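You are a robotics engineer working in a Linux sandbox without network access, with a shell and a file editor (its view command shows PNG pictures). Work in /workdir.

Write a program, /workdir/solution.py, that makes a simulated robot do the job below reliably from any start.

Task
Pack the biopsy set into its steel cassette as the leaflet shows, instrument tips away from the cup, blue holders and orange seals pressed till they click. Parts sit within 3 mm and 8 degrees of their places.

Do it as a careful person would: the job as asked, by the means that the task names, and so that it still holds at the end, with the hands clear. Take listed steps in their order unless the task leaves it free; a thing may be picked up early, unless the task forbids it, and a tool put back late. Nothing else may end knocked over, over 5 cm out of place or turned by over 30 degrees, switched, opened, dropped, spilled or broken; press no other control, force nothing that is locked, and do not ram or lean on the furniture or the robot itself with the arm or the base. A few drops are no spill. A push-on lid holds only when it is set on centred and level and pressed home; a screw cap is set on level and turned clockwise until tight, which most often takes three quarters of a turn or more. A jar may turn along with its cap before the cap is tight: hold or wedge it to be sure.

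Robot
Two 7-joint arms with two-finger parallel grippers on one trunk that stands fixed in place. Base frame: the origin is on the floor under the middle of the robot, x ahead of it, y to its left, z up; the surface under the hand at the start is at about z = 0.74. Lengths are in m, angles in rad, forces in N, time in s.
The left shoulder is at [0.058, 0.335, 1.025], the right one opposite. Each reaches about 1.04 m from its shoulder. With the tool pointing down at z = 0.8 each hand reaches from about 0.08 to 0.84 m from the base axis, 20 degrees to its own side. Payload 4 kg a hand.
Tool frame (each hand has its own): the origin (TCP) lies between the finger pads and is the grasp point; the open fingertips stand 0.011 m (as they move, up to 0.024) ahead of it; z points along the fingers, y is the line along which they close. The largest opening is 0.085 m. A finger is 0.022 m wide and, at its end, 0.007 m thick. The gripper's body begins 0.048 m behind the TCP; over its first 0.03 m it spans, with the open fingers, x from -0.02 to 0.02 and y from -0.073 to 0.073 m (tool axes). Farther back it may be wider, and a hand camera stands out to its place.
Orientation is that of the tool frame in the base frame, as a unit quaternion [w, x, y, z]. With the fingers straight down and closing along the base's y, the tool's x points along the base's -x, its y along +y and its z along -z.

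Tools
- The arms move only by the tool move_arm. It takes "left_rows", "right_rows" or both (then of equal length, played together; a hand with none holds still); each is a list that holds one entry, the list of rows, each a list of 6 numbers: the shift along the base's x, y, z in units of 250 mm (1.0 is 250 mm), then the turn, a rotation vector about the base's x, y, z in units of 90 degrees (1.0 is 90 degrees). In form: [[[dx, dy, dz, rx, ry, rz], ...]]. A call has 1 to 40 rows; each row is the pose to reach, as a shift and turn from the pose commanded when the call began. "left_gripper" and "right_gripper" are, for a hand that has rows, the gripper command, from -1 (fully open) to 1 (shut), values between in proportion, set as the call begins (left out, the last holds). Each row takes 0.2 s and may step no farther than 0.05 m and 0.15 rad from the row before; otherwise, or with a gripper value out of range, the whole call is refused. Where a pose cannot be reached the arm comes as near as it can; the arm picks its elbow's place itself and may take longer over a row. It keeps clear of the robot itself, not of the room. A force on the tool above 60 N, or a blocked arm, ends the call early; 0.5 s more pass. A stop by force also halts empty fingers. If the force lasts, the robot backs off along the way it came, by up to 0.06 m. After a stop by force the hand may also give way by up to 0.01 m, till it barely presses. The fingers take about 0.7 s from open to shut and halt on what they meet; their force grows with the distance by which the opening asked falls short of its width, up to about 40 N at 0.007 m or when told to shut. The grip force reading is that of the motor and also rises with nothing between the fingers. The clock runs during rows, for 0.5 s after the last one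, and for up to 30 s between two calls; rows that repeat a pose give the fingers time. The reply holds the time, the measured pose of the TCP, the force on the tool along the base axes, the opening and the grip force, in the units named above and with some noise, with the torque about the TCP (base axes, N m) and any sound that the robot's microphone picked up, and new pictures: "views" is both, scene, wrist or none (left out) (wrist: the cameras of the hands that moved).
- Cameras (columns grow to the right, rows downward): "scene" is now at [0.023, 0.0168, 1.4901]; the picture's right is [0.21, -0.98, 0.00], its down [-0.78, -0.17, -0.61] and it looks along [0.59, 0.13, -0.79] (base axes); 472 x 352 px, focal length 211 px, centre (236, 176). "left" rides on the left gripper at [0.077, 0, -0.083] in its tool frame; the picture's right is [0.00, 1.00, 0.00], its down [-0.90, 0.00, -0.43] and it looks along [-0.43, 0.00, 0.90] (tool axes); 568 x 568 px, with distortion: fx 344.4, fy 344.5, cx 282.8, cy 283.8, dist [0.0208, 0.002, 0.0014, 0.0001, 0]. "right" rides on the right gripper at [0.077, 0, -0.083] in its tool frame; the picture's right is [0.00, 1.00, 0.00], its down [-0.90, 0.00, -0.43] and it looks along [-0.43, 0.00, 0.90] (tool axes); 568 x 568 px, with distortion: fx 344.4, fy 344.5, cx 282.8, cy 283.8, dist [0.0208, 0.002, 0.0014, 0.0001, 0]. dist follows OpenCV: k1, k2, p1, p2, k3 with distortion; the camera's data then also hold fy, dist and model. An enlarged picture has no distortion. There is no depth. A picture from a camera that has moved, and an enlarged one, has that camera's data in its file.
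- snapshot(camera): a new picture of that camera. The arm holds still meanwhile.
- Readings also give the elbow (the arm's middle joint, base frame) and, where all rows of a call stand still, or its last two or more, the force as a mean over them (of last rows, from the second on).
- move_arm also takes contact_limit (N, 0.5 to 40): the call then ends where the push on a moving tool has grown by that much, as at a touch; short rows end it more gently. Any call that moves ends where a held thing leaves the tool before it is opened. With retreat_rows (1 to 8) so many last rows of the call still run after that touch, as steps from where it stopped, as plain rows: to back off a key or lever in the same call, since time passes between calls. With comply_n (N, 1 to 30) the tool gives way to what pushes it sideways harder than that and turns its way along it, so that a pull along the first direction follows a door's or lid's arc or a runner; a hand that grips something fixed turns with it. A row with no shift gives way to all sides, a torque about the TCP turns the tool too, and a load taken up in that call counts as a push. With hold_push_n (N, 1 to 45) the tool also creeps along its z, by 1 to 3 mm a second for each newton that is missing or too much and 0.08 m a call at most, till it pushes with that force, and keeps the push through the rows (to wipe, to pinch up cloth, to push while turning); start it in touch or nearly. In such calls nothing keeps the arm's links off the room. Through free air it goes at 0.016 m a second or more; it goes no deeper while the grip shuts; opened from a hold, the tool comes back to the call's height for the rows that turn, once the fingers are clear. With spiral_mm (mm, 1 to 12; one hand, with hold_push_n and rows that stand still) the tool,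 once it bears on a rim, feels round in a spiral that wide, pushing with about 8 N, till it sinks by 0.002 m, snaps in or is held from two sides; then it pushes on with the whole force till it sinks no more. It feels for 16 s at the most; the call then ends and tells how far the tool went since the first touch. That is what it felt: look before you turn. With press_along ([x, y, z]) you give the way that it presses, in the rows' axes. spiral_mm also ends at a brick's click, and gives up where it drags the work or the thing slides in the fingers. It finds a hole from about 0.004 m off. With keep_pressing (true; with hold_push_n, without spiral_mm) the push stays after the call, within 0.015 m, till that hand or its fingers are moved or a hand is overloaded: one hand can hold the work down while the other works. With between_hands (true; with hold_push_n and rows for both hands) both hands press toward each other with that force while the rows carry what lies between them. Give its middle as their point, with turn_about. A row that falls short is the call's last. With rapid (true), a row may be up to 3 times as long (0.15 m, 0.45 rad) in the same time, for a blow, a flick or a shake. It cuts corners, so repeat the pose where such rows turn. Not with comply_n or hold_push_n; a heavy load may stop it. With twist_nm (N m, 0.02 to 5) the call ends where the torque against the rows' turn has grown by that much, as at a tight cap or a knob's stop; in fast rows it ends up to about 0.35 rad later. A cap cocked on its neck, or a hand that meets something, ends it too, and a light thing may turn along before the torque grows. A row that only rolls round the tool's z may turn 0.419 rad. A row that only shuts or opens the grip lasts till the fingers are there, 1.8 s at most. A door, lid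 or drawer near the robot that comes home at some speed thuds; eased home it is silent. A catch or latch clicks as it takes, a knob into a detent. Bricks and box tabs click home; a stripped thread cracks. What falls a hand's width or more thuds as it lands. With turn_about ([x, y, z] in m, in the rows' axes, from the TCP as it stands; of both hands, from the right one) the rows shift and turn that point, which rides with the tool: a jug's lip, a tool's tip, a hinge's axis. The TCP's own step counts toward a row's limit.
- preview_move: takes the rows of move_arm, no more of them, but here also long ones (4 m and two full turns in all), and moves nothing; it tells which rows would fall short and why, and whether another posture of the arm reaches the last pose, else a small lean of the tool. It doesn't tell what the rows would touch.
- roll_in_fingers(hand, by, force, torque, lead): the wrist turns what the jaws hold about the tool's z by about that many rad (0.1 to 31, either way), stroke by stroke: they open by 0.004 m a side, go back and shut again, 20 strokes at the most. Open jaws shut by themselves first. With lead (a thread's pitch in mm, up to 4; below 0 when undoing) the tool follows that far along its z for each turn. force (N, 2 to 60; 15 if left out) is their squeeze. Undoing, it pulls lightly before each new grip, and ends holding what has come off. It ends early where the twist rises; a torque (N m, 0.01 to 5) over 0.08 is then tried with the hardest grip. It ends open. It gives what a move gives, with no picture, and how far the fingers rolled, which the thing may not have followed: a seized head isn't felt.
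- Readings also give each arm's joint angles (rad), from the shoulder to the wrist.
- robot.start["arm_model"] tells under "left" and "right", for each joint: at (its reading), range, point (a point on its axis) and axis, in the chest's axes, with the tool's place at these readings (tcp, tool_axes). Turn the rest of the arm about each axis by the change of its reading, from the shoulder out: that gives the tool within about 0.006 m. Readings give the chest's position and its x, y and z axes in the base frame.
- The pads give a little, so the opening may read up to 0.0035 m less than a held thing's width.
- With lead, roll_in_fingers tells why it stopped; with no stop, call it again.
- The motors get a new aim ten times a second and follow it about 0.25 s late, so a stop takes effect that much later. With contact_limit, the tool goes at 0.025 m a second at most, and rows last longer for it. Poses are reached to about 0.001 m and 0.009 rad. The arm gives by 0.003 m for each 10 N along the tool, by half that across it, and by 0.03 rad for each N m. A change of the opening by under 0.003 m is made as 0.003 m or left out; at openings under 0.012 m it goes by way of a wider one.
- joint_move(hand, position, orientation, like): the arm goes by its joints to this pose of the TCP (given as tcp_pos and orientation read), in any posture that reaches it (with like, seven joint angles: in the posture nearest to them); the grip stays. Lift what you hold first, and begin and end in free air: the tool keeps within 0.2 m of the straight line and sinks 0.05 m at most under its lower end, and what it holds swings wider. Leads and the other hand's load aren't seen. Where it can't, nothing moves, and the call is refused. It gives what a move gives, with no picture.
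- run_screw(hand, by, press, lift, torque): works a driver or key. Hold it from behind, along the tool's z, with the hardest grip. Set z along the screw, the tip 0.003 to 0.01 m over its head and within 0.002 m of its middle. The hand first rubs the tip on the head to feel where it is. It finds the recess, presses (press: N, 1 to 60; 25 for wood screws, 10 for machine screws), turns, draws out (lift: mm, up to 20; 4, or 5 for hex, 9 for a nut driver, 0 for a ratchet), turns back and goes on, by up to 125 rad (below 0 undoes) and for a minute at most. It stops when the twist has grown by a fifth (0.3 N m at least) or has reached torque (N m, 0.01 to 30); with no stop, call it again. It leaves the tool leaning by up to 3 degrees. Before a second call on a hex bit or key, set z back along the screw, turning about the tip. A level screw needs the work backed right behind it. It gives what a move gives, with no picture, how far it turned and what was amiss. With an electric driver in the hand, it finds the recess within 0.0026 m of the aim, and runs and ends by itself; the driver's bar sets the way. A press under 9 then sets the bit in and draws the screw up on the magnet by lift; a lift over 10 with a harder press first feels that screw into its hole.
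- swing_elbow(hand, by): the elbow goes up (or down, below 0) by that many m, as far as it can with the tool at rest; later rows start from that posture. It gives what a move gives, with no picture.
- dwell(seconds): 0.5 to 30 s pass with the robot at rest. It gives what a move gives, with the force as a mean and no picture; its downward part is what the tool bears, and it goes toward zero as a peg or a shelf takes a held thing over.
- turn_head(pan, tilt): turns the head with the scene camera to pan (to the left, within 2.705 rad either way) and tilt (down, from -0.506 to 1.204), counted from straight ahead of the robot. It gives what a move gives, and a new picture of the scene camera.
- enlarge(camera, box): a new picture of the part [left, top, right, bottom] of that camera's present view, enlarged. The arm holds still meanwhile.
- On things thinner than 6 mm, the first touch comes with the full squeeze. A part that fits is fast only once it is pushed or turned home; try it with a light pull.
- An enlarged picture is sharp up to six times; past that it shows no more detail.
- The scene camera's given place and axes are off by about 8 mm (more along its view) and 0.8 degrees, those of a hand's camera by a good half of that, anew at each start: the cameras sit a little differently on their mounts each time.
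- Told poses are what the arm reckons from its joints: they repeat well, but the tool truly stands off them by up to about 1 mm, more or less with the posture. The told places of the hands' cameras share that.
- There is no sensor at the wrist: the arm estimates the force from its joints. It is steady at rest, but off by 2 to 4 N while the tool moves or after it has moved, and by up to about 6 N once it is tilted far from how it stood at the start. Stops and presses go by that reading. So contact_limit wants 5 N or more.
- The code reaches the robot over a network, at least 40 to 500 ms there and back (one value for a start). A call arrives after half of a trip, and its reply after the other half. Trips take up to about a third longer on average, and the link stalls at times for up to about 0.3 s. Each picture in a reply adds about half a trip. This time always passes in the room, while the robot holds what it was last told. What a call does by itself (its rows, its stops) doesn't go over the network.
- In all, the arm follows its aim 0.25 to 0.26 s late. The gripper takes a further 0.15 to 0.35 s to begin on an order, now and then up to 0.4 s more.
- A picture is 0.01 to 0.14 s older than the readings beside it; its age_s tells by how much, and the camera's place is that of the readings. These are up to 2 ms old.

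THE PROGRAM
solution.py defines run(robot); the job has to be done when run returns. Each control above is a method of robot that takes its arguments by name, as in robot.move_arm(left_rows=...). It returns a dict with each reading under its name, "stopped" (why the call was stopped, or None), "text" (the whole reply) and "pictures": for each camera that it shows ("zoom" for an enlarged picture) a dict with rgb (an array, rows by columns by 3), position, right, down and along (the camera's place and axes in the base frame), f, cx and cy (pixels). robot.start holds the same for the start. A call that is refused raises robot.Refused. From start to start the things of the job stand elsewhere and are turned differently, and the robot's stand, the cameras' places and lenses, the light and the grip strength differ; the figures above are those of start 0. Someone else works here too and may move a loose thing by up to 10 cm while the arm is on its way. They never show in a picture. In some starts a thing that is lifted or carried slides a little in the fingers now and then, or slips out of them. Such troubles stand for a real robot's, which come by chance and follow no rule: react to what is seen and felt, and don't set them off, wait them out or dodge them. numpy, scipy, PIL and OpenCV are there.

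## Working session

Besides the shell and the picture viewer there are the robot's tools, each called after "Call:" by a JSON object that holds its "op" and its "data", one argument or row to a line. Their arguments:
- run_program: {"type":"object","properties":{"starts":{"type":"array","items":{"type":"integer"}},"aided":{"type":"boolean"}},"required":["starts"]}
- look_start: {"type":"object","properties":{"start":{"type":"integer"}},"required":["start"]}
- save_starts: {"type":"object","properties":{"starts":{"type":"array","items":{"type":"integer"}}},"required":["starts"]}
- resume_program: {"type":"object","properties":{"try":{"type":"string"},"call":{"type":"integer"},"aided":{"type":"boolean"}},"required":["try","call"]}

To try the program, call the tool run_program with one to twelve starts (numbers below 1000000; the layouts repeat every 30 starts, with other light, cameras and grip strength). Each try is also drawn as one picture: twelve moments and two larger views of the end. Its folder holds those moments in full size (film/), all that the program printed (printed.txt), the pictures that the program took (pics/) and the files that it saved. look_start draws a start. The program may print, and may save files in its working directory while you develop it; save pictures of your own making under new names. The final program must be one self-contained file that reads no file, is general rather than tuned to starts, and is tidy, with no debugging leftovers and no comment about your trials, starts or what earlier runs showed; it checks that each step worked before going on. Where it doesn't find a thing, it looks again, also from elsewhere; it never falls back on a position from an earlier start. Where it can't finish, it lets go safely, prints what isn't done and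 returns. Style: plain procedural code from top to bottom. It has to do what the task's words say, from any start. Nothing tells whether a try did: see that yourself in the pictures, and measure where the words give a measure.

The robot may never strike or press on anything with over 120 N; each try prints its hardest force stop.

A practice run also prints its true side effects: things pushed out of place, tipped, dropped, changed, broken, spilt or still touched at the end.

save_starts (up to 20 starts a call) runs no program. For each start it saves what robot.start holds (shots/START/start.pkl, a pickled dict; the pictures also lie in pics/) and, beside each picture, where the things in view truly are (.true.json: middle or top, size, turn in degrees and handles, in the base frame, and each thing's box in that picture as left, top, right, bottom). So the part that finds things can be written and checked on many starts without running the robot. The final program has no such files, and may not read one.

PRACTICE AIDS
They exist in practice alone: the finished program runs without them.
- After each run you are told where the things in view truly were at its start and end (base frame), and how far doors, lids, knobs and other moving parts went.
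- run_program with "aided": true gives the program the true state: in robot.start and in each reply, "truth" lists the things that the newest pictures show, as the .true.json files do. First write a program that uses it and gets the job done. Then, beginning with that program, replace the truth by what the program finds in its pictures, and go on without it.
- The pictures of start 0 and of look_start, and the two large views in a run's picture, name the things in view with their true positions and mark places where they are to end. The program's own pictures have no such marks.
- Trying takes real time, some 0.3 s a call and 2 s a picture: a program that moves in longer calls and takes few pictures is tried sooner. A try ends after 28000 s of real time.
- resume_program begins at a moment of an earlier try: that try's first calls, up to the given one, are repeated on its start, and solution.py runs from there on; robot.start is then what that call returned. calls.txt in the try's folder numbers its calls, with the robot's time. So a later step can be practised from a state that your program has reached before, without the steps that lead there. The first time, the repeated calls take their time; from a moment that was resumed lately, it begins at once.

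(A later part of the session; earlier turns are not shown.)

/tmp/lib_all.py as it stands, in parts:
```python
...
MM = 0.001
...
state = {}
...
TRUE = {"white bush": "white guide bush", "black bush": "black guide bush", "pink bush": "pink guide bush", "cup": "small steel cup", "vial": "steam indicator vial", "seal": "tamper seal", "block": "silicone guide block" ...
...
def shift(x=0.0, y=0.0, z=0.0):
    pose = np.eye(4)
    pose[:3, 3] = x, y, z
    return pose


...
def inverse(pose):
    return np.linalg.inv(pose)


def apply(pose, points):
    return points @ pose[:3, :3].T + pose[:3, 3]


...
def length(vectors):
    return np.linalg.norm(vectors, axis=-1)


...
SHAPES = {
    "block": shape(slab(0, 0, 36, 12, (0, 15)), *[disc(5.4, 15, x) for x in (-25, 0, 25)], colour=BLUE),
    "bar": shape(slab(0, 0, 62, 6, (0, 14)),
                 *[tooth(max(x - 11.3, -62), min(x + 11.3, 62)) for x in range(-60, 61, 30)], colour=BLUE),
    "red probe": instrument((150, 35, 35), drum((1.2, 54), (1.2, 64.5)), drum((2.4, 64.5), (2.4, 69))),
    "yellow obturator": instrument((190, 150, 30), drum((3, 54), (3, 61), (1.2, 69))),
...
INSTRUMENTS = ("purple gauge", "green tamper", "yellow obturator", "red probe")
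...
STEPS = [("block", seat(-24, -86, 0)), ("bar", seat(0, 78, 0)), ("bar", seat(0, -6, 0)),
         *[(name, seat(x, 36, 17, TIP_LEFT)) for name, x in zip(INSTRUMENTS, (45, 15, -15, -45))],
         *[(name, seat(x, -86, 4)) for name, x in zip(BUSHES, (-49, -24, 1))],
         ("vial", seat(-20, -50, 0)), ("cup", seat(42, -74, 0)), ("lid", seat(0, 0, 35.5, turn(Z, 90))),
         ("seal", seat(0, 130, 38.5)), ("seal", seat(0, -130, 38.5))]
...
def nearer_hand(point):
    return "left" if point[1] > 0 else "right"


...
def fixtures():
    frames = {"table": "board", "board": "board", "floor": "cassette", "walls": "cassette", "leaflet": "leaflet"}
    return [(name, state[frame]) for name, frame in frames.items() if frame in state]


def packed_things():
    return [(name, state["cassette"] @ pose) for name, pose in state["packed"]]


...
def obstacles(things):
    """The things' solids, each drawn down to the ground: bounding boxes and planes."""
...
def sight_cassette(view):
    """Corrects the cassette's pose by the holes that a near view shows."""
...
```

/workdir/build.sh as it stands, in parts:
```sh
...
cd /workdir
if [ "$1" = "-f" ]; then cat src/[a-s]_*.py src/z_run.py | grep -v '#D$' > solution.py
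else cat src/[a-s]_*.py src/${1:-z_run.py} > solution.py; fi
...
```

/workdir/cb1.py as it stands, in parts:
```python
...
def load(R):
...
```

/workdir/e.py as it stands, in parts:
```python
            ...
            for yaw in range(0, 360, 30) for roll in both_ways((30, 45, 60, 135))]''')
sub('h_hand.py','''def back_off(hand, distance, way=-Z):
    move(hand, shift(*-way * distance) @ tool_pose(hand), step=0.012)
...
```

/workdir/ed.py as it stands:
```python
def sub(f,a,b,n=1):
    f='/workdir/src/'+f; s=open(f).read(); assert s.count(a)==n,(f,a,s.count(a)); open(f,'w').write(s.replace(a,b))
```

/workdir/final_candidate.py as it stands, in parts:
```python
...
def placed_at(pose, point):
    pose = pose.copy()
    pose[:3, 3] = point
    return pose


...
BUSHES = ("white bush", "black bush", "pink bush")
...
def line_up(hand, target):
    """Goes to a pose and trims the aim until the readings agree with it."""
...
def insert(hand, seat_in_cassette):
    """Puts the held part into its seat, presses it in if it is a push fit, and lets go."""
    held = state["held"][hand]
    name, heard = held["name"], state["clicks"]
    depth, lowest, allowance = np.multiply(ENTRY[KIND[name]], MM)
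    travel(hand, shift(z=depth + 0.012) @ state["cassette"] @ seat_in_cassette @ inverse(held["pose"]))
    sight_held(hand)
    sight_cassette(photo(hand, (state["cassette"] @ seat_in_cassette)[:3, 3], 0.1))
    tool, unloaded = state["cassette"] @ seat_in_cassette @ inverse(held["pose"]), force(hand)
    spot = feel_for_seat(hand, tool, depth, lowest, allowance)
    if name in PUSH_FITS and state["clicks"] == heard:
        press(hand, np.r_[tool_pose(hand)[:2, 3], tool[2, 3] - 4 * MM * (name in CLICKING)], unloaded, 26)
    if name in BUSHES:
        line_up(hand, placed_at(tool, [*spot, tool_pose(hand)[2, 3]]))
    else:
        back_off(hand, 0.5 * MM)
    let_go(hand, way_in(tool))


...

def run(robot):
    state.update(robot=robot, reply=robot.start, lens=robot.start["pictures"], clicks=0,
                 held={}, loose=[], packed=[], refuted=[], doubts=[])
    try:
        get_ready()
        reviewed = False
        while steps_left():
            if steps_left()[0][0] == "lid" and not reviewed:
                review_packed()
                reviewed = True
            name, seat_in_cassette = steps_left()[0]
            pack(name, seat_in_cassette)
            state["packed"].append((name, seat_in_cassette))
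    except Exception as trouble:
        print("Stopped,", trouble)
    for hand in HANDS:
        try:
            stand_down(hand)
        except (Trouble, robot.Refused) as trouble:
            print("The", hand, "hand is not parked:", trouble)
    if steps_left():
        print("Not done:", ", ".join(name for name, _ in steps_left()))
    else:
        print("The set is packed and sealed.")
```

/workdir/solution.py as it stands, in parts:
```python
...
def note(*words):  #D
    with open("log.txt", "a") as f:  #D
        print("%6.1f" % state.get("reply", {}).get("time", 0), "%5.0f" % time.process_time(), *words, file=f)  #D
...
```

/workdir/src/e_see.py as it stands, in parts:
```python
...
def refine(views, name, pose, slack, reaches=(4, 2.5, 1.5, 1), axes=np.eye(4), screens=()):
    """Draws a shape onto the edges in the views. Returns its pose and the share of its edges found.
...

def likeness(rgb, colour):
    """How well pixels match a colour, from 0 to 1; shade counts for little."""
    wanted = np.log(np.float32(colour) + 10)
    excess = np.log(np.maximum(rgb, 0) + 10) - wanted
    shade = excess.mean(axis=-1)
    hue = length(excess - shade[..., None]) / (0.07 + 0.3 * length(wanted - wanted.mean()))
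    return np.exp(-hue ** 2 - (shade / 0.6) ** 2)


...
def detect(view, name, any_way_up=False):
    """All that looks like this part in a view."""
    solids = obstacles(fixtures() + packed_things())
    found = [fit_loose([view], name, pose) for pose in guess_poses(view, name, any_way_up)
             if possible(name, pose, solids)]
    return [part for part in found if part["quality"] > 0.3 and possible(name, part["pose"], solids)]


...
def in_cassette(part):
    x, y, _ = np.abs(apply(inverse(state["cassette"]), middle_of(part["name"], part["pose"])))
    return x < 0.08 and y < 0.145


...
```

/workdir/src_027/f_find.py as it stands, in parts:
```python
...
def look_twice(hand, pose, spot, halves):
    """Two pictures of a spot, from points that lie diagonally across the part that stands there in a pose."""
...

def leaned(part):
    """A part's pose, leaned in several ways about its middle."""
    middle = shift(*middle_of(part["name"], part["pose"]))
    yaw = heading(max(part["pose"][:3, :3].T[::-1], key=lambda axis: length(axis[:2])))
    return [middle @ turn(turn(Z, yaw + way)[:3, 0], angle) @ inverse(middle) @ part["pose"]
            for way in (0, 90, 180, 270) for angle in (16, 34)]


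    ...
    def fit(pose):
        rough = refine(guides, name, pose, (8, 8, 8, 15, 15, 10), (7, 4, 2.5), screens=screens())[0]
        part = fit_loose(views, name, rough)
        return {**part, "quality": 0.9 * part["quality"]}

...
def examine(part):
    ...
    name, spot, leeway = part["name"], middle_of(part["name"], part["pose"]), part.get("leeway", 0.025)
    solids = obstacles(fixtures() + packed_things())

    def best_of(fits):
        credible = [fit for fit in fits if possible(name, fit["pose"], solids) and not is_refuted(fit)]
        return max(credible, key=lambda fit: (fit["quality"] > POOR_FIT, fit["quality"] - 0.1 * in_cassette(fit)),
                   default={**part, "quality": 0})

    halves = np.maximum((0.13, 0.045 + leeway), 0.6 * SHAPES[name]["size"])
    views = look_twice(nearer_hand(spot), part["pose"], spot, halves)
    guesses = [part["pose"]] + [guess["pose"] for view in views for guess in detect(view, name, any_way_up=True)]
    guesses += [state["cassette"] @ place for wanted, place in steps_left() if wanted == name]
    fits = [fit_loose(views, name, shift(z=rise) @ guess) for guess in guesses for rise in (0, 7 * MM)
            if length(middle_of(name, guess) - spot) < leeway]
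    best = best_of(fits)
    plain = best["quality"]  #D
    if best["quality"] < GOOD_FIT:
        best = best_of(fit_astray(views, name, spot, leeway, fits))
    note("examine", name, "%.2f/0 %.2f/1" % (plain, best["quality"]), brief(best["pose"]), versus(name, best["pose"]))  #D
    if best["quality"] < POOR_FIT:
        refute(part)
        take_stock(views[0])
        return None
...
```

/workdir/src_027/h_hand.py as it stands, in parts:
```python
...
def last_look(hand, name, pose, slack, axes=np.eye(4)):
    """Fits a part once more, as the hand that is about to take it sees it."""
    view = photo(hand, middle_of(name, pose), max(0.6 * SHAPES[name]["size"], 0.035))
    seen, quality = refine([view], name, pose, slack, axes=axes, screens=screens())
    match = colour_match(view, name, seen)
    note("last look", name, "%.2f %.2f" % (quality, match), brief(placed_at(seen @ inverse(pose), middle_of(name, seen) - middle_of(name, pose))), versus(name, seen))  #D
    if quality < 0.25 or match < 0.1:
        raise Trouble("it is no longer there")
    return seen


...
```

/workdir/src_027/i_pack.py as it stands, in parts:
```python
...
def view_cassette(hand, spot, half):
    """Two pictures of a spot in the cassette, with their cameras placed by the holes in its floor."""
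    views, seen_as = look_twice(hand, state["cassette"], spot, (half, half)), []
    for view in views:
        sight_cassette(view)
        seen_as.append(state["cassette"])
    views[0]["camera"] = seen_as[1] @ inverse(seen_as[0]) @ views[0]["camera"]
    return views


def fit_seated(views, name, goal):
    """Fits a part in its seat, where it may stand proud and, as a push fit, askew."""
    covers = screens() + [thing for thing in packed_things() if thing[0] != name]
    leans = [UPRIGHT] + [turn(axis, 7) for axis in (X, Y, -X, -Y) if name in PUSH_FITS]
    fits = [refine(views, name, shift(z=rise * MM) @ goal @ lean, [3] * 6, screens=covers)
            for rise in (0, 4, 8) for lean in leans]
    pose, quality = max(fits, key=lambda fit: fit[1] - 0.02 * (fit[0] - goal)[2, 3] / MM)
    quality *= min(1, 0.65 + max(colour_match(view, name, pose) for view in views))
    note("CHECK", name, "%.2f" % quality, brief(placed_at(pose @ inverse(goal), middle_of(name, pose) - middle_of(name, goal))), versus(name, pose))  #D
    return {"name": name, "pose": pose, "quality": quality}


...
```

```bash
cd /workdir && python3 - <<'E'
from ed import sub
sub('e_see.py','''def likeness(rgb, colour):''','''def refine_closely(views, name, pose, slack, **options):
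    """The same; an instrument has few edges across it, so it is also tried slid along its axis."""
    slides = (0, -2, 2, -4, 4) if name in INSTRUMENTS else (0,)
    return max((refine(views, name, pose @ shift(z=slide * MM), slack, **options) for slide in slides),
               key=lambda fit: fit[1])


def likeness(rgb, colour):''')
sub('h_hand.py','seen, quality = refine([view], name, pose, slack,','seen, quality = refine_closely([view], name, pose, slack,')
sub('i_pack.py','fits = [refine(views, name, shift(z=rise','fits = [refine_closely(views, name, shift(z=rise')
sub('i_pack.py','''    """Two pictures of a spot in the cassette, with their cameras placed by the holes in its floor."""
    views, seen_as = look_twice(hand, state["cassette"], spot, (half, half)), []
    for view in views:
        sight_cassette(view)
        seen_as.append(state["cassette"])
    views[0]["camera"] = seen_as[1] @ inverse(seen_as[0]) @ views[0]["camera"]
    return views
''','''    views = look_twice(hand, state["cassette"], spot, (half, half))
    align_with_cassette(views)
    return views
''')
sub('f_find.py','''def leaned(part):''','''def align_with_cassette(views):
    """Places the cassette, and the cameras of two views against each other, by the holes in its floor."""
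    seen_as = []
    for view in views:
        sight_cassette(view)
        seen_as.append(state["cassette"])
    views[0]["camera"] = seen_as[1] @ inverse(seen_as[0]) @ views[0]["camera"]


def leaned(part):''')
sub('f_find.py','''    solids = obstacles(fixtures() + packed_things())

    def best_of(fits):''','''    halves = np.maximum((0.13, 0.045 + leeway), 0.6 * SHAPES[name]["size"])
    views = look_twice(nearer_hand(spot), part["pose"], spot, halves)
    if in_cassette(part):
        align_with_cassette(views)
    solids = obstacles(fixtures() + packed_things())

    def best_of(fits):''')
sub('f_find.py','''
    halves = np.maximum((0.13, 0.045 + leeway), 0.6 * SHAPES[name]["size"])
    views = look_twice(nearer_hand(spot), part["pose"], spot, halves)
    guesses = [part''','''
    guesses = [part''')
E
sed -n '/^def examine/,/^def locate/p' src/f_find.py | head -24; cat reg.py; awk '/STEP yellow/,/STEP red/' runs/026_start97/log.txt | grep -E "examine|last look|in hand|CHECK|plan|TROUBLE|INSERTED" | cut -c1-170
```

```text
def examine(part):
    """Looks at a part's place from two sides. Returns the part with its exact pose, or None if it is not there."""
    name, spot, leeway = part["name"], middle_of(part["name"], part["pose"]), part.get("leeway", 0.025)
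    halves = np.maximum((0.13, 0.045 + leeway), 0.6 * SHAPES[name]["size"])
    views = look_twice(nearer_hand(spot), part["pose"], spot, halves)
    if in_cassette(part):
        align_with_cassette(views)
    solids = obstacles(fixtures() + packed_things())

    def best_of(fits):
        credible = [fit for fit in fits if possible(name, fit["pose"], solids) and not is_refuted(fit)]
        return max(credible, key=lambda fit: (fit["quality"] > POOR_FIT, fit["quality"] - 0.1 * in_cassette(fit)),
                   default={**part, "quality": 0})

    guesses = [part["pose"]] + [guess["pose"] for view in views for guess in detect(view, name, any_way_up=True)]
    guesses += [state["cassette"] @ place for wanted, place in steps_left() if wanted == name]
    fits = [fit_loose(views, name, shift(z=rise) @ guess) for guess in guesses for rise in (0, 7 * MM)
            if length(middle_of(name, guess) - spot) < leeway]
    best = best_of(fits)
    plain = best["quality"]  #D
    if best["quality"] < GOOD_FIT:
        best = best_of(fit_astray(views, name, spot, leeway, fits))
    note("examine", name, "%.2f/0 %.2f/1" % (plain, best["quality"]), brief(best["pose"]), versus(name, best["pose"]))  #D
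    if best["quality"] < POOR_FIT:
# reg.py tag names run_dirs... : replays every examine() of these runs and compares with the truth
import sys,re,os
os.environ['OMP_NUM_THREADS']='1'; os.environ['OPENBLAS_NUM_THREADS']='1'
import dev
from dev import *
from multiprocessing import Pool
cv2.setNumThreads(1)
tag,names=sys.argv[1],sys.argv[2]
jobs=[]
for R in sys.argv[3:]:
    R=os.path.basename(R); last=None; seen={}
    for l in open('runs/%s/log.txt'%R):
        m=re.search(r'photo (\d+)',l)
        if m: last=int(m.group(1))
        m=re.search(r'examine ([a-z ]+) \d',l)
        if m and re.search(names,m.group(1)):
            seen[m.group(1)]=seen.get(m.group(1),0)+1
            if seen[m.group(1)]<14: jobs.append((R,last-1,m.group(1)))
class Again(Exception): pass
def job(a):
    R,n,name=a
    views=[lv(R,k) for k in (n,n+1)]; state.clear(); state.update(views[1]['state']); state['refuted']=[]
    calls=[]
    def lt(*a):
        if calls: raise Again
        calls.append(1); return views
    dev.look_twice=lt; dev.note=lambda *a:None; dev.take_stock=lambda *a,**k:None
    c=[p for p in state['loose'] if p['name']==name]
    if not c: return a,'none'
    mid=cast(views[1],[len(views[1]['rgb'])/2]*2,0.755)[0]
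    part=min(c,key=lambda p:length(middle_of(name,p['pose'])-mid))
    spot=middle_of(name,part['pose'])
    ts=[t for t in state['truth'] if t['name']==TRUE[name]]
    near=min([length(np.array(t['centre'])-spot) for t in ts]+[9])
    try: p=examine(part)
    except Again: p=state['loose'][0]
    return a,'near %3.0f/%3.0f '%(min(near/MM,999),part.get('leeway',.025)/MM)+('-' if not p else '%.2f %s'%(p['quality'],versus(name,p['pose'])[13:] or 'PHANTOM'))
with Pool(os.cpu_count()) as P, open('/tmp/reg_%s.txt'%tag,'w') as f:
    for a,r in P.imap(job,jobs): print(*a,r,file=f,flush=True)
 586.6    97 examine yellow obturator 0.71/0 0.71/1 [560.6, 373.0, 763.0] [-0.6, 89.7, -0.5] TRUE est-true [0.1, 1.0, -1.9] yaw 180.0 tilt 15 (est 89.7)
 586.6   100 plan yellow obturator 0.25 4 | take left g17 0.1 [557, 368, 785, 14, -8, -1] | seat left g17 0.2 [694, 132, 789, -5, -18, 91]
 594.4   100 last look yellow obturator 0.83 0.35 [0.6, -0.1, -0.1] [0.0, -0.0, -0.1] TRUE est-true [0.7, 0.5, -0.2] yaw 180.0 tilt 15 (est 90.0)
 608.1   100 in hand yellow obturator 0.61 [-0.1, -0.1, 1.0] [0.0, -0.2, -0.3] TRUE est-true [0.7, 2.3, -0.3] yaw -90.0 tilt 33 (est 90.4)
 614.8   101 INSERTED yellow obturator 0.7 clicks 0
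 629.5   101 CHECK yellow obturator 0.71 [-0.3, -2.3, -0.3] [-0.0, -0.8, -0.4] TRUE est-true [0.8, 1.1, -1.4] yaw -90.0 tilt 45 (est 90.0)
 629.5   101 TROUBLE yellow obturator it is not in its place
 636.4   102 examine yellow obturator 0.61/0 0.61/1 [699.9, 133.1, 767.1] [-69.3, 67.5, 68.3] TRUE est-true [1.0, 0.6, -1.8] yaw -90.0 tilt 45 (est 89.1)
 636.4   106 plan yellow obturator 0.14 2 | take right g18 0.1 [694, 126, 787, 0, -26, 91] | seat right g18 0.1 [695, 129, 788, 1, -24, 91]
 654.0   106 last look yellow obturator 0.72 0.54 [0.0, -0.9, -0.0] [-0.0, -0.0, 0.4] TRUE est-true [0.9, -0.3, -1.8] yaw -90.0 tilt 45 (est 89.1)
 665.6   107 in hand yellow obturator 0.67 [0.3, 0.0, -0.8] [-0.1, -0.6, 0.3] TRUE est-true [0.3, -0.8, -0.3] yaw -90.0 tilt 42 (est 90.7)
 673.8   107 INSERTED yellow obturator -0.8 clicks 0
 686.9   107 CHECK yellow obturator 0.75 [-0.5, -0.3, -0.1] [-0.1, -1.4, -0.1] TRUE est-true [0.1, 0.5, 0.1] yaw -90.0 tilt 45 (est 90.1)
```

```bash
cd /workdir && sed -e "s/    spot=middle_of(name,part\['pose'\])/    spot=middle_of(name,part['pose'])\n    if not in_cassette(part): return a,None\n    if tag=='old': dev.align_with_cassette=lambda v:None/" -e "s/jobs): print(\*a,r,file=f,flush=True)/jobs): r and print(*a,r,file=f,flush=True)/" reg.py > reg2.py && time python3 reg2.py old . runs/02[567]_start* && python3 reg2.py new . runs/02[567]_start* && paste -d'\n' /tmp/reg_old.txt /tmp/reg_new.txt | cut -c1-130 | awk 'NR%2{a=$0;next}{ if (a!=$0) {print a; print $0} }' | sed 's/_start/_/; s/yaw [-0-9.]* //' | head -90; wc -l /tmp/reg_new.txt
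```

```text
025_11 93 white bush near  38/100 0.83  [-1.1, 0.7, 1.6] tilt 0 (est 0.0)
025_11 93 white bush near  38/100 0.84  [-1.1, 0.8, 1.7] tilt 0 (est 0.0)
025_11 124 pink bush near  61/100 0.86  [-1.0, 0.8, 1.6] tilt 0 (est 0.0)
025_11 124 pink bush near  61/100 0.87  [-0.9, 0.8, 1.6] tilt 0 (est 0.0)
025_11 138 vial near  28/100 0.69  [-1.7, 0.2, 1.0] tilt 88 (est 87.0)
025_11 138 vial near  28/100 0.70  [-1.6, 0.1, 1.0] tilt 88 (est 87.0)
025_75 92 white bush near  44/100 0.88  [0.2, -0.1, 0.8] tilt 0 (est 0.0)
025_75 92 white bush near  44/100 0.89  [0.1, -0.2, 0.8] tilt 0 (est 0.0)
025_75 106 black bush near  61/100 0.57  [-0.6, -0.4, 0.8] tilt 90 (est 86.0)
025_75 106 black bush near  61/100 0.61  [-0.4, -0.7, 0.7] tilt 90 (est 86.0)
025_76 71 green tamper near  65/100 0.53  [0.7, 0.9, -2.4] tilt 54 (est 90.0)
025_76 71 green tamper near  65/100 0.53  [0.5, 0.6, -2.4] tilt 54 (est 90.0)
025_76 99 white bush near  40/100 0.89  [0.0, 0.4, 0.9] tilt 0 (est 0.0)
025_76 99 white bush near  40/100 0.89  [-0.1, 0.5, 1.0] tilt 0 (est 0.0)
025_77 115 pink bush near  50/100 0.75  [0.0, -0.7, 0.6] tilt 0 (est 0.8)
025_77 115 pink bush near  50/100 0.75  [0.2, -0.8, 0.4] tilt 0 (est 1.1)
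025_77 117 pink bush near   9/ 25 0.86  [0.1, -0.6, 0.5] tilt 0 (est 0.9)
025_77 117 pink bush near   9/ 25 0.87  [-0.0, -0.6, 0.6] tilt 0 (est 0.6)
025_77 151 lid near  33/100 0.76  [-0.6, -0.7, 0.7] tilt 0 (est 0.0)
025_77 151 lid near  33/100 0.76  [-0.7, -0.8, 0.7] tilt 0 (est 0.0)
025_92 185 seal near  48/100 0.81  [0.2, -1.0, -0.3] tilt 87 (est 88.1)
025_92 185 seal near  48/100 0.81  [0.4, -1.0, -0.5] tilt 87 (est 88.2)
025_92 187 seal near   3/ 25 0.86  [0.5, -0.8, -0.3] tilt 87 (est 86.4)
025_92 187 seal near   3/ 25 0.85  [0.4, -0.8, -0.5] tilt 87 (est 87.5)
025_94 48 purple gauge near  37/100 0.58  [-0.3, -0.7, 1.0] tilt 22 (est 90.0)
025_94 48 purple gauge near  37/100 0.57  [-0.3, -0.7, 1.0] tilt 22 (est 90.0)
025_94 93 black bush near  33/100 0.83  [0.3, -0.4, 0.5] tilt 0 (est 0.0)
025_94 93 black bush near  33/100 0.83  [0.4, -0.5, 0.5] tilt 0 (est 0.0)
025_94 118 vial near  12/ 25 0.66  [-0.7, -1.2, -1.2] tilt 87 (est 83.2)
025_94 118 vial near  12/ 25 0.66  [-0.7, -1.3, -1.1] tilt 87 (est 84.1)
025_94 134 cup near 169/ 25 0.45  [-85.2, 145.7, 11.8] tilt 90 (est 25.6)
025_94 134 cup near 169/ 25 0.43  [-85.2, 145.7, 11.8] tilt 90 (est 25.8)
026_97 71 yellow obturator near   7/ 25 0.61  [1.0, 0.6, -1.8] tilt 45 (est 89.1)
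026_97 71 yellow obturator near   7/ 25 0.60  [1.2, 0.7, -1.3] tilt 45 (est 90.0)
027_103 154 seal near  67/100 0.81  [0.9, -0.5, 0.5] tilt 90 (est 90.0)
027_103 154 seal near  67/100 0.81  [1.0, -0.2, 0.6] tilt 90 (est 90.0)
027_103 164 seal near  42/100 0.91  [0.5, -1.0, 0.9] tilt 0 (est 0.7)
027_103 164 seal near  42/100 0.93  [0.5, -1.2, 0.6] tilt 0 (est 0.6)
027_103 166 seal near   3/ 25 0.94  [0.6, -0.8, 0.5] tilt 0 (est 0.4)
027_103 166 seal near   3/ 25 0.94  [0.6, -0.8, 0.7] tilt 0 (est 0.3)
027_120 88 white bush near  19/100 0.73  [-0.7, 0.6, 0.4] tilt 25 (est 24.4)
027_120 88 white bush near  19/100 0.74  [-0.6, 0.5, 0.5] tilt 25 (est 24.2)
027_121 81 white bush near  53/100 0.88  [-0.5, 0.8, 1.1] tilt 0 (est 0.0)
027_121 81 white bush near  53/100 0.88  [-0.3, 0.8, 1.1] tilt 0 (est 0.0)
027_122 109 vial near  66/100 0.68  [0.3, 0.7, 0.1] tilt 88 (est 87.0)
027_122 109 vial near  66/100 0.69  [0.1, 1.0, 0.1] tilt 88 (est 87.0)
027_122 134 lid near  54/100 0.71  [-0.9, 0.5, 0.3] tilt 0 (est 0.0)
027_122 134 lid near  54/100 0.74  [-0.9, 0.2, 0.3] tilt 0 (est 0.0)
027_123 82 white bush near  38/100 0.86  [-0.3, -0.8, 1.9] tilt 0 (est 0.0)
027_123 82 white bush near  38/100 0.86  [-0.3, -0.8, 2.0] tilt 0 (est 0.0)
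027_123 147 seal near  29/100 0.86  [-0.6, -1.0, 2.0] tilt 0 (est 0.0)
027_123 147 seal near  29/100 0.87  [-0.7, -1.0, 2.0] tilt 0 (est 0.0)
027_124 48 purple gauge near  26/100 0.57  [2.7, 2.4, -2.2] tilt 143 (est 90.0)
027_124 48 purple gauge near  26/100 0.53  [0.0, 0.4, -2.2] tilt 143 (est 90.0)
027_124 109 vial near  37/100 0.82  [-0.1, -0.2, -1.3] tilt 0 (est 0.8)
027_124 109 vial near  37/100 0.82  [-0.1, -0.1, -1.4] tilt 0 (est 0.8)
42 /tmp/reg_new.txt
real	1m31.040s
user	2m53.479s
sys	0m1.161s
```

```bash
cd /workdir && ls runs/028_start133 | grep -v '^v[0-9]' ; ls runs/028_start133/film | head -30; cat runs/028_start133/printed.txt | head; grep -l "truly" -r runs/028_start133 --include=*.txt --include=*.json | head; tail -3 runs/028_start133/calls.txt
```

```text
calls.txt
film
film.png
log.txt
pics
printed.txt
solution.py
00_0s.png
01_43s.png
02_80s.png
03_108s.png
04_188s.png
05_277s.png
06_390s.png
07_543s.png
08_749s.png
09_877s.png
10_1024s.png
11_1148s.png
The set is packed and sealed.
683 1141.7 s move_arm
684 1143.6 s move_arm
685 1148.0 s move_arm
```

View /workdir/runs/028_start133/film.png

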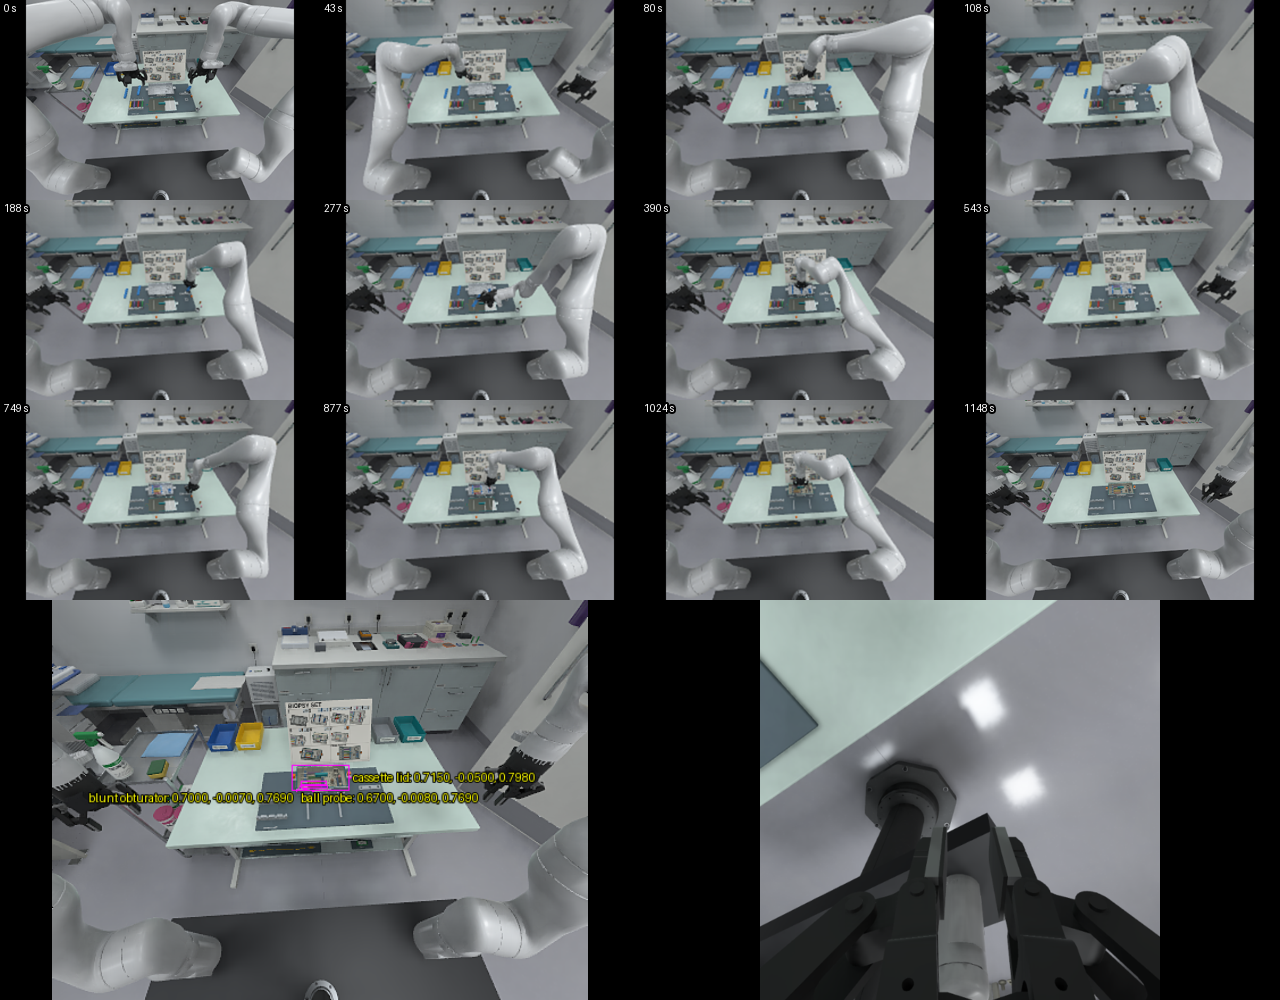

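```bash
cd /workdir && cat > audit.py <<'E'
from dev import *
import os
for R in sys.argv[1:]:
    fs=sorted(glob.glob(R+'/v*.pkl')); latest={}
    for f in fs[::-1][:30]:
        t=pickle.load(open(f,'rb'))['state'].get('truth') or []
        names={x['name'] for x in t}
        bars=[x for x in t if x['name']==TRUE['bar']]
        if len(bars)!=2: continue
        c=np.mean([b['centre'] for b in bars],axis=0)-[0,0.036,0.012]
        for name,place in STEPS:
            if name in ('bar','seal') or name in latest or TRUE[name] not in names: continue
            k=SHAPES[name]['corners']; want=c+apply(place,(k.max(0)+k.min(0))/2)
            latest[name]=(np.array([x for x in t if x['name']==TRUE[name]][0]['centre'])-want)/MM
    worst=sorted(latest,key=lambda n:-length(latest[n]))[:2]
    print(os.path.basename(R),len(latest),[(n,np.round(latest[n],1).tolist()) for n in worst])
E
python3 audit.py runs/02[4567]_start* | cut -c1-150; python3 - <<'E'
import json,glob
f=sorted(glob.glob('/workdir/shots/*/pics/*scene*.true.json'))[0]
d=json.load(open(f)); print(type(d)); print(json.dumps(d)[:700])
print(open('/workdir/start0/pics/000_scene.json').read()[:600])
E
```

```text
024_start11 11 [('white bush', [218.5, -277.5, -7.0]), ('vial', [-29.5, -340.5, -2.5])]
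024_start40 11 [('green tamper', [0.0, 1.5, 0.0]), ('red probe', [-1.0, 0.5, 0.0])]
024_start41 11 [('red probe', [-0.5, 1.5, 0.0]), ('block', [-1.5, 0.0, 0.5])]
024_start43 11 [('red probe', [0.0, 1.5, 0.0]), ('purple gauge', [1.0, 0.5, 0.0])]
024_start45 11 [('yellow obturator', [0.0, 1.5, 0.0]), ('block', [-1.0, 0.0, 0.5])]
024_start49 11 [('red probe', [0.5, 1.5, 0.0]), ('black bush', [-1.5, 0.0, 0.5])]
024_start63 11 [('green tamper', [-1.0, 1.5, 0.0]), ('white bush', [-1.0, 0.0, 0.5])]
024_start70 11 [('red probe', [0.0, 1.5, 0.0]), ('cup', [1.0, 1.0, -0.0])]
024_start71 11 [('yellow obturator', [0.0, 1.5, 0.0]), ('purple gauge', [1.0, -0.5, 0.0])]
024_start72 11 [('pink bush', [-2.0, -1.0, 0.5]), ('lid', [-1.0, -1.0, 0.0])]
024_start73 11 [('black bush', [-1.0, 1.0, 0.5]), ('green tamper', [-1.0, 0.5, 0.0])]
024_start74 11 [('pink bush', [-1.5, -1.0, 0.5]), ('green tamper', [0.5, -1.5, 0.0])]
025_start11 11 [('red probe', [0.0, -1.5, 0.0]), ('green tamper', [0.0, 1.5, 0.0])]
025_start75 11 [('black bush', [-7.0, -57.0, -16.5]), ('white bush', [-1.0, 1.0, 0.5])]
025_start76 11 [('red probe', [0.0, 4.5, 0.0]), ('block', [-1.0, 1.0, 0.5])]
025_start77 11 [('red probe', [0.5, 4.5, 0.0]), ('green tamper', [-0.5, 1.5, 0.0])]
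025_start78 11 [('red probe', [-84.0, 125.5, 1.0]), ('block', [-1.0, 0.0, 0.5])]
025_start79 11 [('cup', [31.0, -267.0, -12.0]), ('pink bush', [73.0, -255.0, -15.5])]
025_start92 11 [('white bush', [-1.5, 1.0, 0.5]), ('purple gauge', [0.5, -1.5, 0.0])]
025_start94 11 [('purple gauge', [0.0, -1.5, 0.0]), ('green tamper', [-1.0, 0.5, 0.0])]
026_start100 11 [('black bush', [-1.0, 1.0, 0.5]), ('yellow obturator', [1.0, -0.5, 0.0])]
026_start101 11 [('yellow obturator', [1.0, 0.5, 0.0]), ('purple gauge', [1.0, 0.5, 0.0])]
026_start102 11 [('yellow obturator', [-1.0, 1.5, 0.0]), ('block', [-1.0, 0.0, 0.5])]
026_start105 11 [('red probe', [0.5, 1.5, 0.0]), ('vial', [0.5, -1.0, 0.0])]
026_start106 11 [('red probe', [0.0, 1.5, 0.0]), ('white bush', [-1.0, 1.0, 0.5])]
026_start107 11 [('purple gauge', [-1.0, -0.5, 0.0]), ('yellow obturator', [-1.0, -0.5, 0.0])]
026_start108 11 [('purple gauge', [1.0, -0.5, 0.0]), ('green tamper', [1.0, 0.5, 0.0])]
026_start95 11 [('block', [-1.0, 1.0, 0.5]), ('black bush', [-1.0, 1.0, 0.5])]
026_start96 11 [('yellow obturator', [0.5, 1.5, 0.0]), ('block', [-0.5, 1.0, 0.5])]
026_start97 11 [('red probe', [0.5, -1.5, 0.0]), ('green tamper', [0.5, 0.5, 0.0])]
026_start98 11 [('white bush', [-0.5, 1.0, 1.5]), ('black bush', [0.5, 1.0, 0.5])]
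026_start99 11 [('purple gauge', [0.5, 1.5, 0.0]), ('green tamper', [0.5, 0.5, 0.0])]
027_start103 11 [('red probe', [1.0, 0.5, 0.0]), ('purple gauge', [1.0, -0.5, 0.0])]
027_start104 11 [('red probe', [-1.0, -2.5, 0.0]), ('vial', [-1.0, -1.0, 0.0])]
027_start109 11 [('yellow obturator', [1.0, 2.5, 0.0]), ('red probe', [1.0, 1.5, 0.0])]
027_start120 11 [('yellow obturator', [0.0, 1.5, 0.0]), ('red probe', [1.0, 0.5, 0.0])]
027_start121 11 [('purple gauge', [-0.5, 1.5, 0.0]), ('red probe', [0.5, 1.5, 0.0])]
027_start122 11 [('lid', [-44.0, 2.0, 0.0]), ('red probe', [1.0, 0.5, 0.0])]
027_start123 11 [('block', [-1.0, 1.0, 0.5]), ('white bush', [-1.0, 1.0, 0.5])]
027_start124 11 [('purple gauge', [0.0, -1.5, 0.0]), ('block', [-1.0, 1.0, 0.5])]
<class 'dict'>
{"time_s": 0.0, "things": [{"name": "ball probe", "centre": [0.568, 0.304, 0.765], "size": [0.123, 0.014, 0.014], "yaw": 180.0, "tilt": 15, "foot_top_z": [0.756, 0.773], "box": [190, 159, 200, 181]}, {"name": "blunt obturator", "centre": [0.568, 0.372, 0.765], "size": [0.123, 0.014, 0.014], "yaw": 180.0, "tilt": 15, "foot_top_z": [0.756, 0.773], "box": [175, 157, 185, 178]}, {"name": "tissue tamper", "centre": [0.568, 0.27, 0.765], "size": [0.123, 0.014, 0.014], "yaw": 180.0, "tilt": 15, "foot_top_z": [0.756, 0.773], "box": [198, 159, 208, 182]}, {"name": "depth gauge", "centre": [0.567, 0.339, 0.765], "size": [0.123, 0.014, 0.014], "yaw": -180.0, "tilt": 15, "foot_top_z": [0.756, 0.773], "b
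{"position": [0.023, 0.0168, 1.4901], "right": [0.2076, -0.9782, 0.0], "down": [-0.7776, -0.165, -0.6067], "along": [0.5935, 0.126, -0.7949], "f": 211.1, "cx": 236.0, "cy": 176.0, "age_s": 0.112}
```

```bash
cd /workdir && cat > ax3.py <<'E'
import re,glob,sys,numpy as np
rows=[]
for R in sys.argv[1:]:
    L=open(R+'/log.txt').read().splitlines()
    for i,l in enumerate(L):
        m=re.search(r'INSERTED (purple|green|yellow|red)',l)
        if not m: continue
        hop=eval(re.search(r'hop \d+ (\[.*?\])',L[i-2]).group(1)); n=int(L[i-1].split()[-1])
        pos=lambda k: np.array(eval(re.search(r' [lr] (\[.*?\])',L[k]).group(1)))
        try: tool=pos(i-3)-hop; rel=pos(i+1)-tool; opn=pos(i+2)-tool
        except Exception: continue
        ck=[x for x in L[i:i+25] if 'CHECK' in x]
        ih=[x for x in L[max(0,i-60):i] if 'in hand' in x]
        if not ck: continue
        c=eval(re.search(r'(\[.*?\])',ck[0]).group(1)); h=eval(re.search(r'(\[.*?\])',ih[-1]).group(1))
        rows.append((c[1],hop[1],rel[1],opn[1],h[0],h[2],n))
r=np.array(rows); print(len(r)); np.set_printoptions(precision=2,suppress=True)
print(r.mean(0),r.std(0)); print(np.corrcoef(r.T)[0]); print('rest',(r[:,0]-r[:,2]).std(),np.bincount(r[:,6].astype(int)))
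E
python3 ax3.py runs/02[468]_start*
```

```text
141
[ 0.13  0.07  0.1   0.13 -0.24  0.6   0.  ] [0.66 0.34 0.52 0.57 0.37 0.6  0.  ]
[1.   0.57 0.79 0.81 0.01 0.14  nan]
rest 0.40562416003892515 [141]
numpy/lib/_function_base_impl.py:3065: RuntimeWarning: invalid value encountered in divide
  c /= stddev[:, None]
numpy/lib/_function_base_impl.py:3066: RuntimeWarning: invalid value encountered in divide
  c /= stddev[None, :]
```

```bash
cd /workdir && python3 - <<'E'
from ed import sub
sub('i_pack.py','''    if name in BUSHES:
        line_up(hand, placed_at(tool, [*spot''','''    if name in BUSHES + INSTRUMENTS:
        line_up(hand, placed_at(tool, [*spot''')
s=open('src/z_run.py').read()
s=s.replace('def run(robot):','''real_sight_held, real_make_sure = sight_held, make_sure
def sight_held(hand):
    real_sight_held(hand)
    held = state["held"][hand]
    d = state["errors"].pop(held["name"], 0)
    if d:
        note("INJECT axial", held["name"], d)
        held["pose"] = held["pose"] @ shift(z=d * MM)


def make_sure(hand, name, seat_in_cassette):
    if name == state["unchecked"]:
        state["unchecked"] = None
        note("INJECT unchecked", name)
        return
    return real_make_sure(hand, name, seat_in_cassette)


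def run(robot):
    rng = np.random.default_rng(int(robot.start["pictures"]["left"]["rgb"].sum()))
    names = [str(n) for n in rng.permutation(INSTRUMENTS)[:3]]
    state["errors"] = {n: rng.choice([-1, 1]) * rng.uniform(3, 4) for n in names}
    state["unchecked"] = names[0]''')
open('src/t_axial.py','w').write(s)
E
./build.sh -f && awk 'length>120' solution.py | wc -l && cp solution.py final_candidate.py && ./build.sh t_axial.py && rm -rf runs/0[01]*_start*/v*.pkl && df -h /workdir | tail -1
```

```text
1738 solution.py
0
1807 solution.py
/dev/vda        252G   21G   61G  26% /
```

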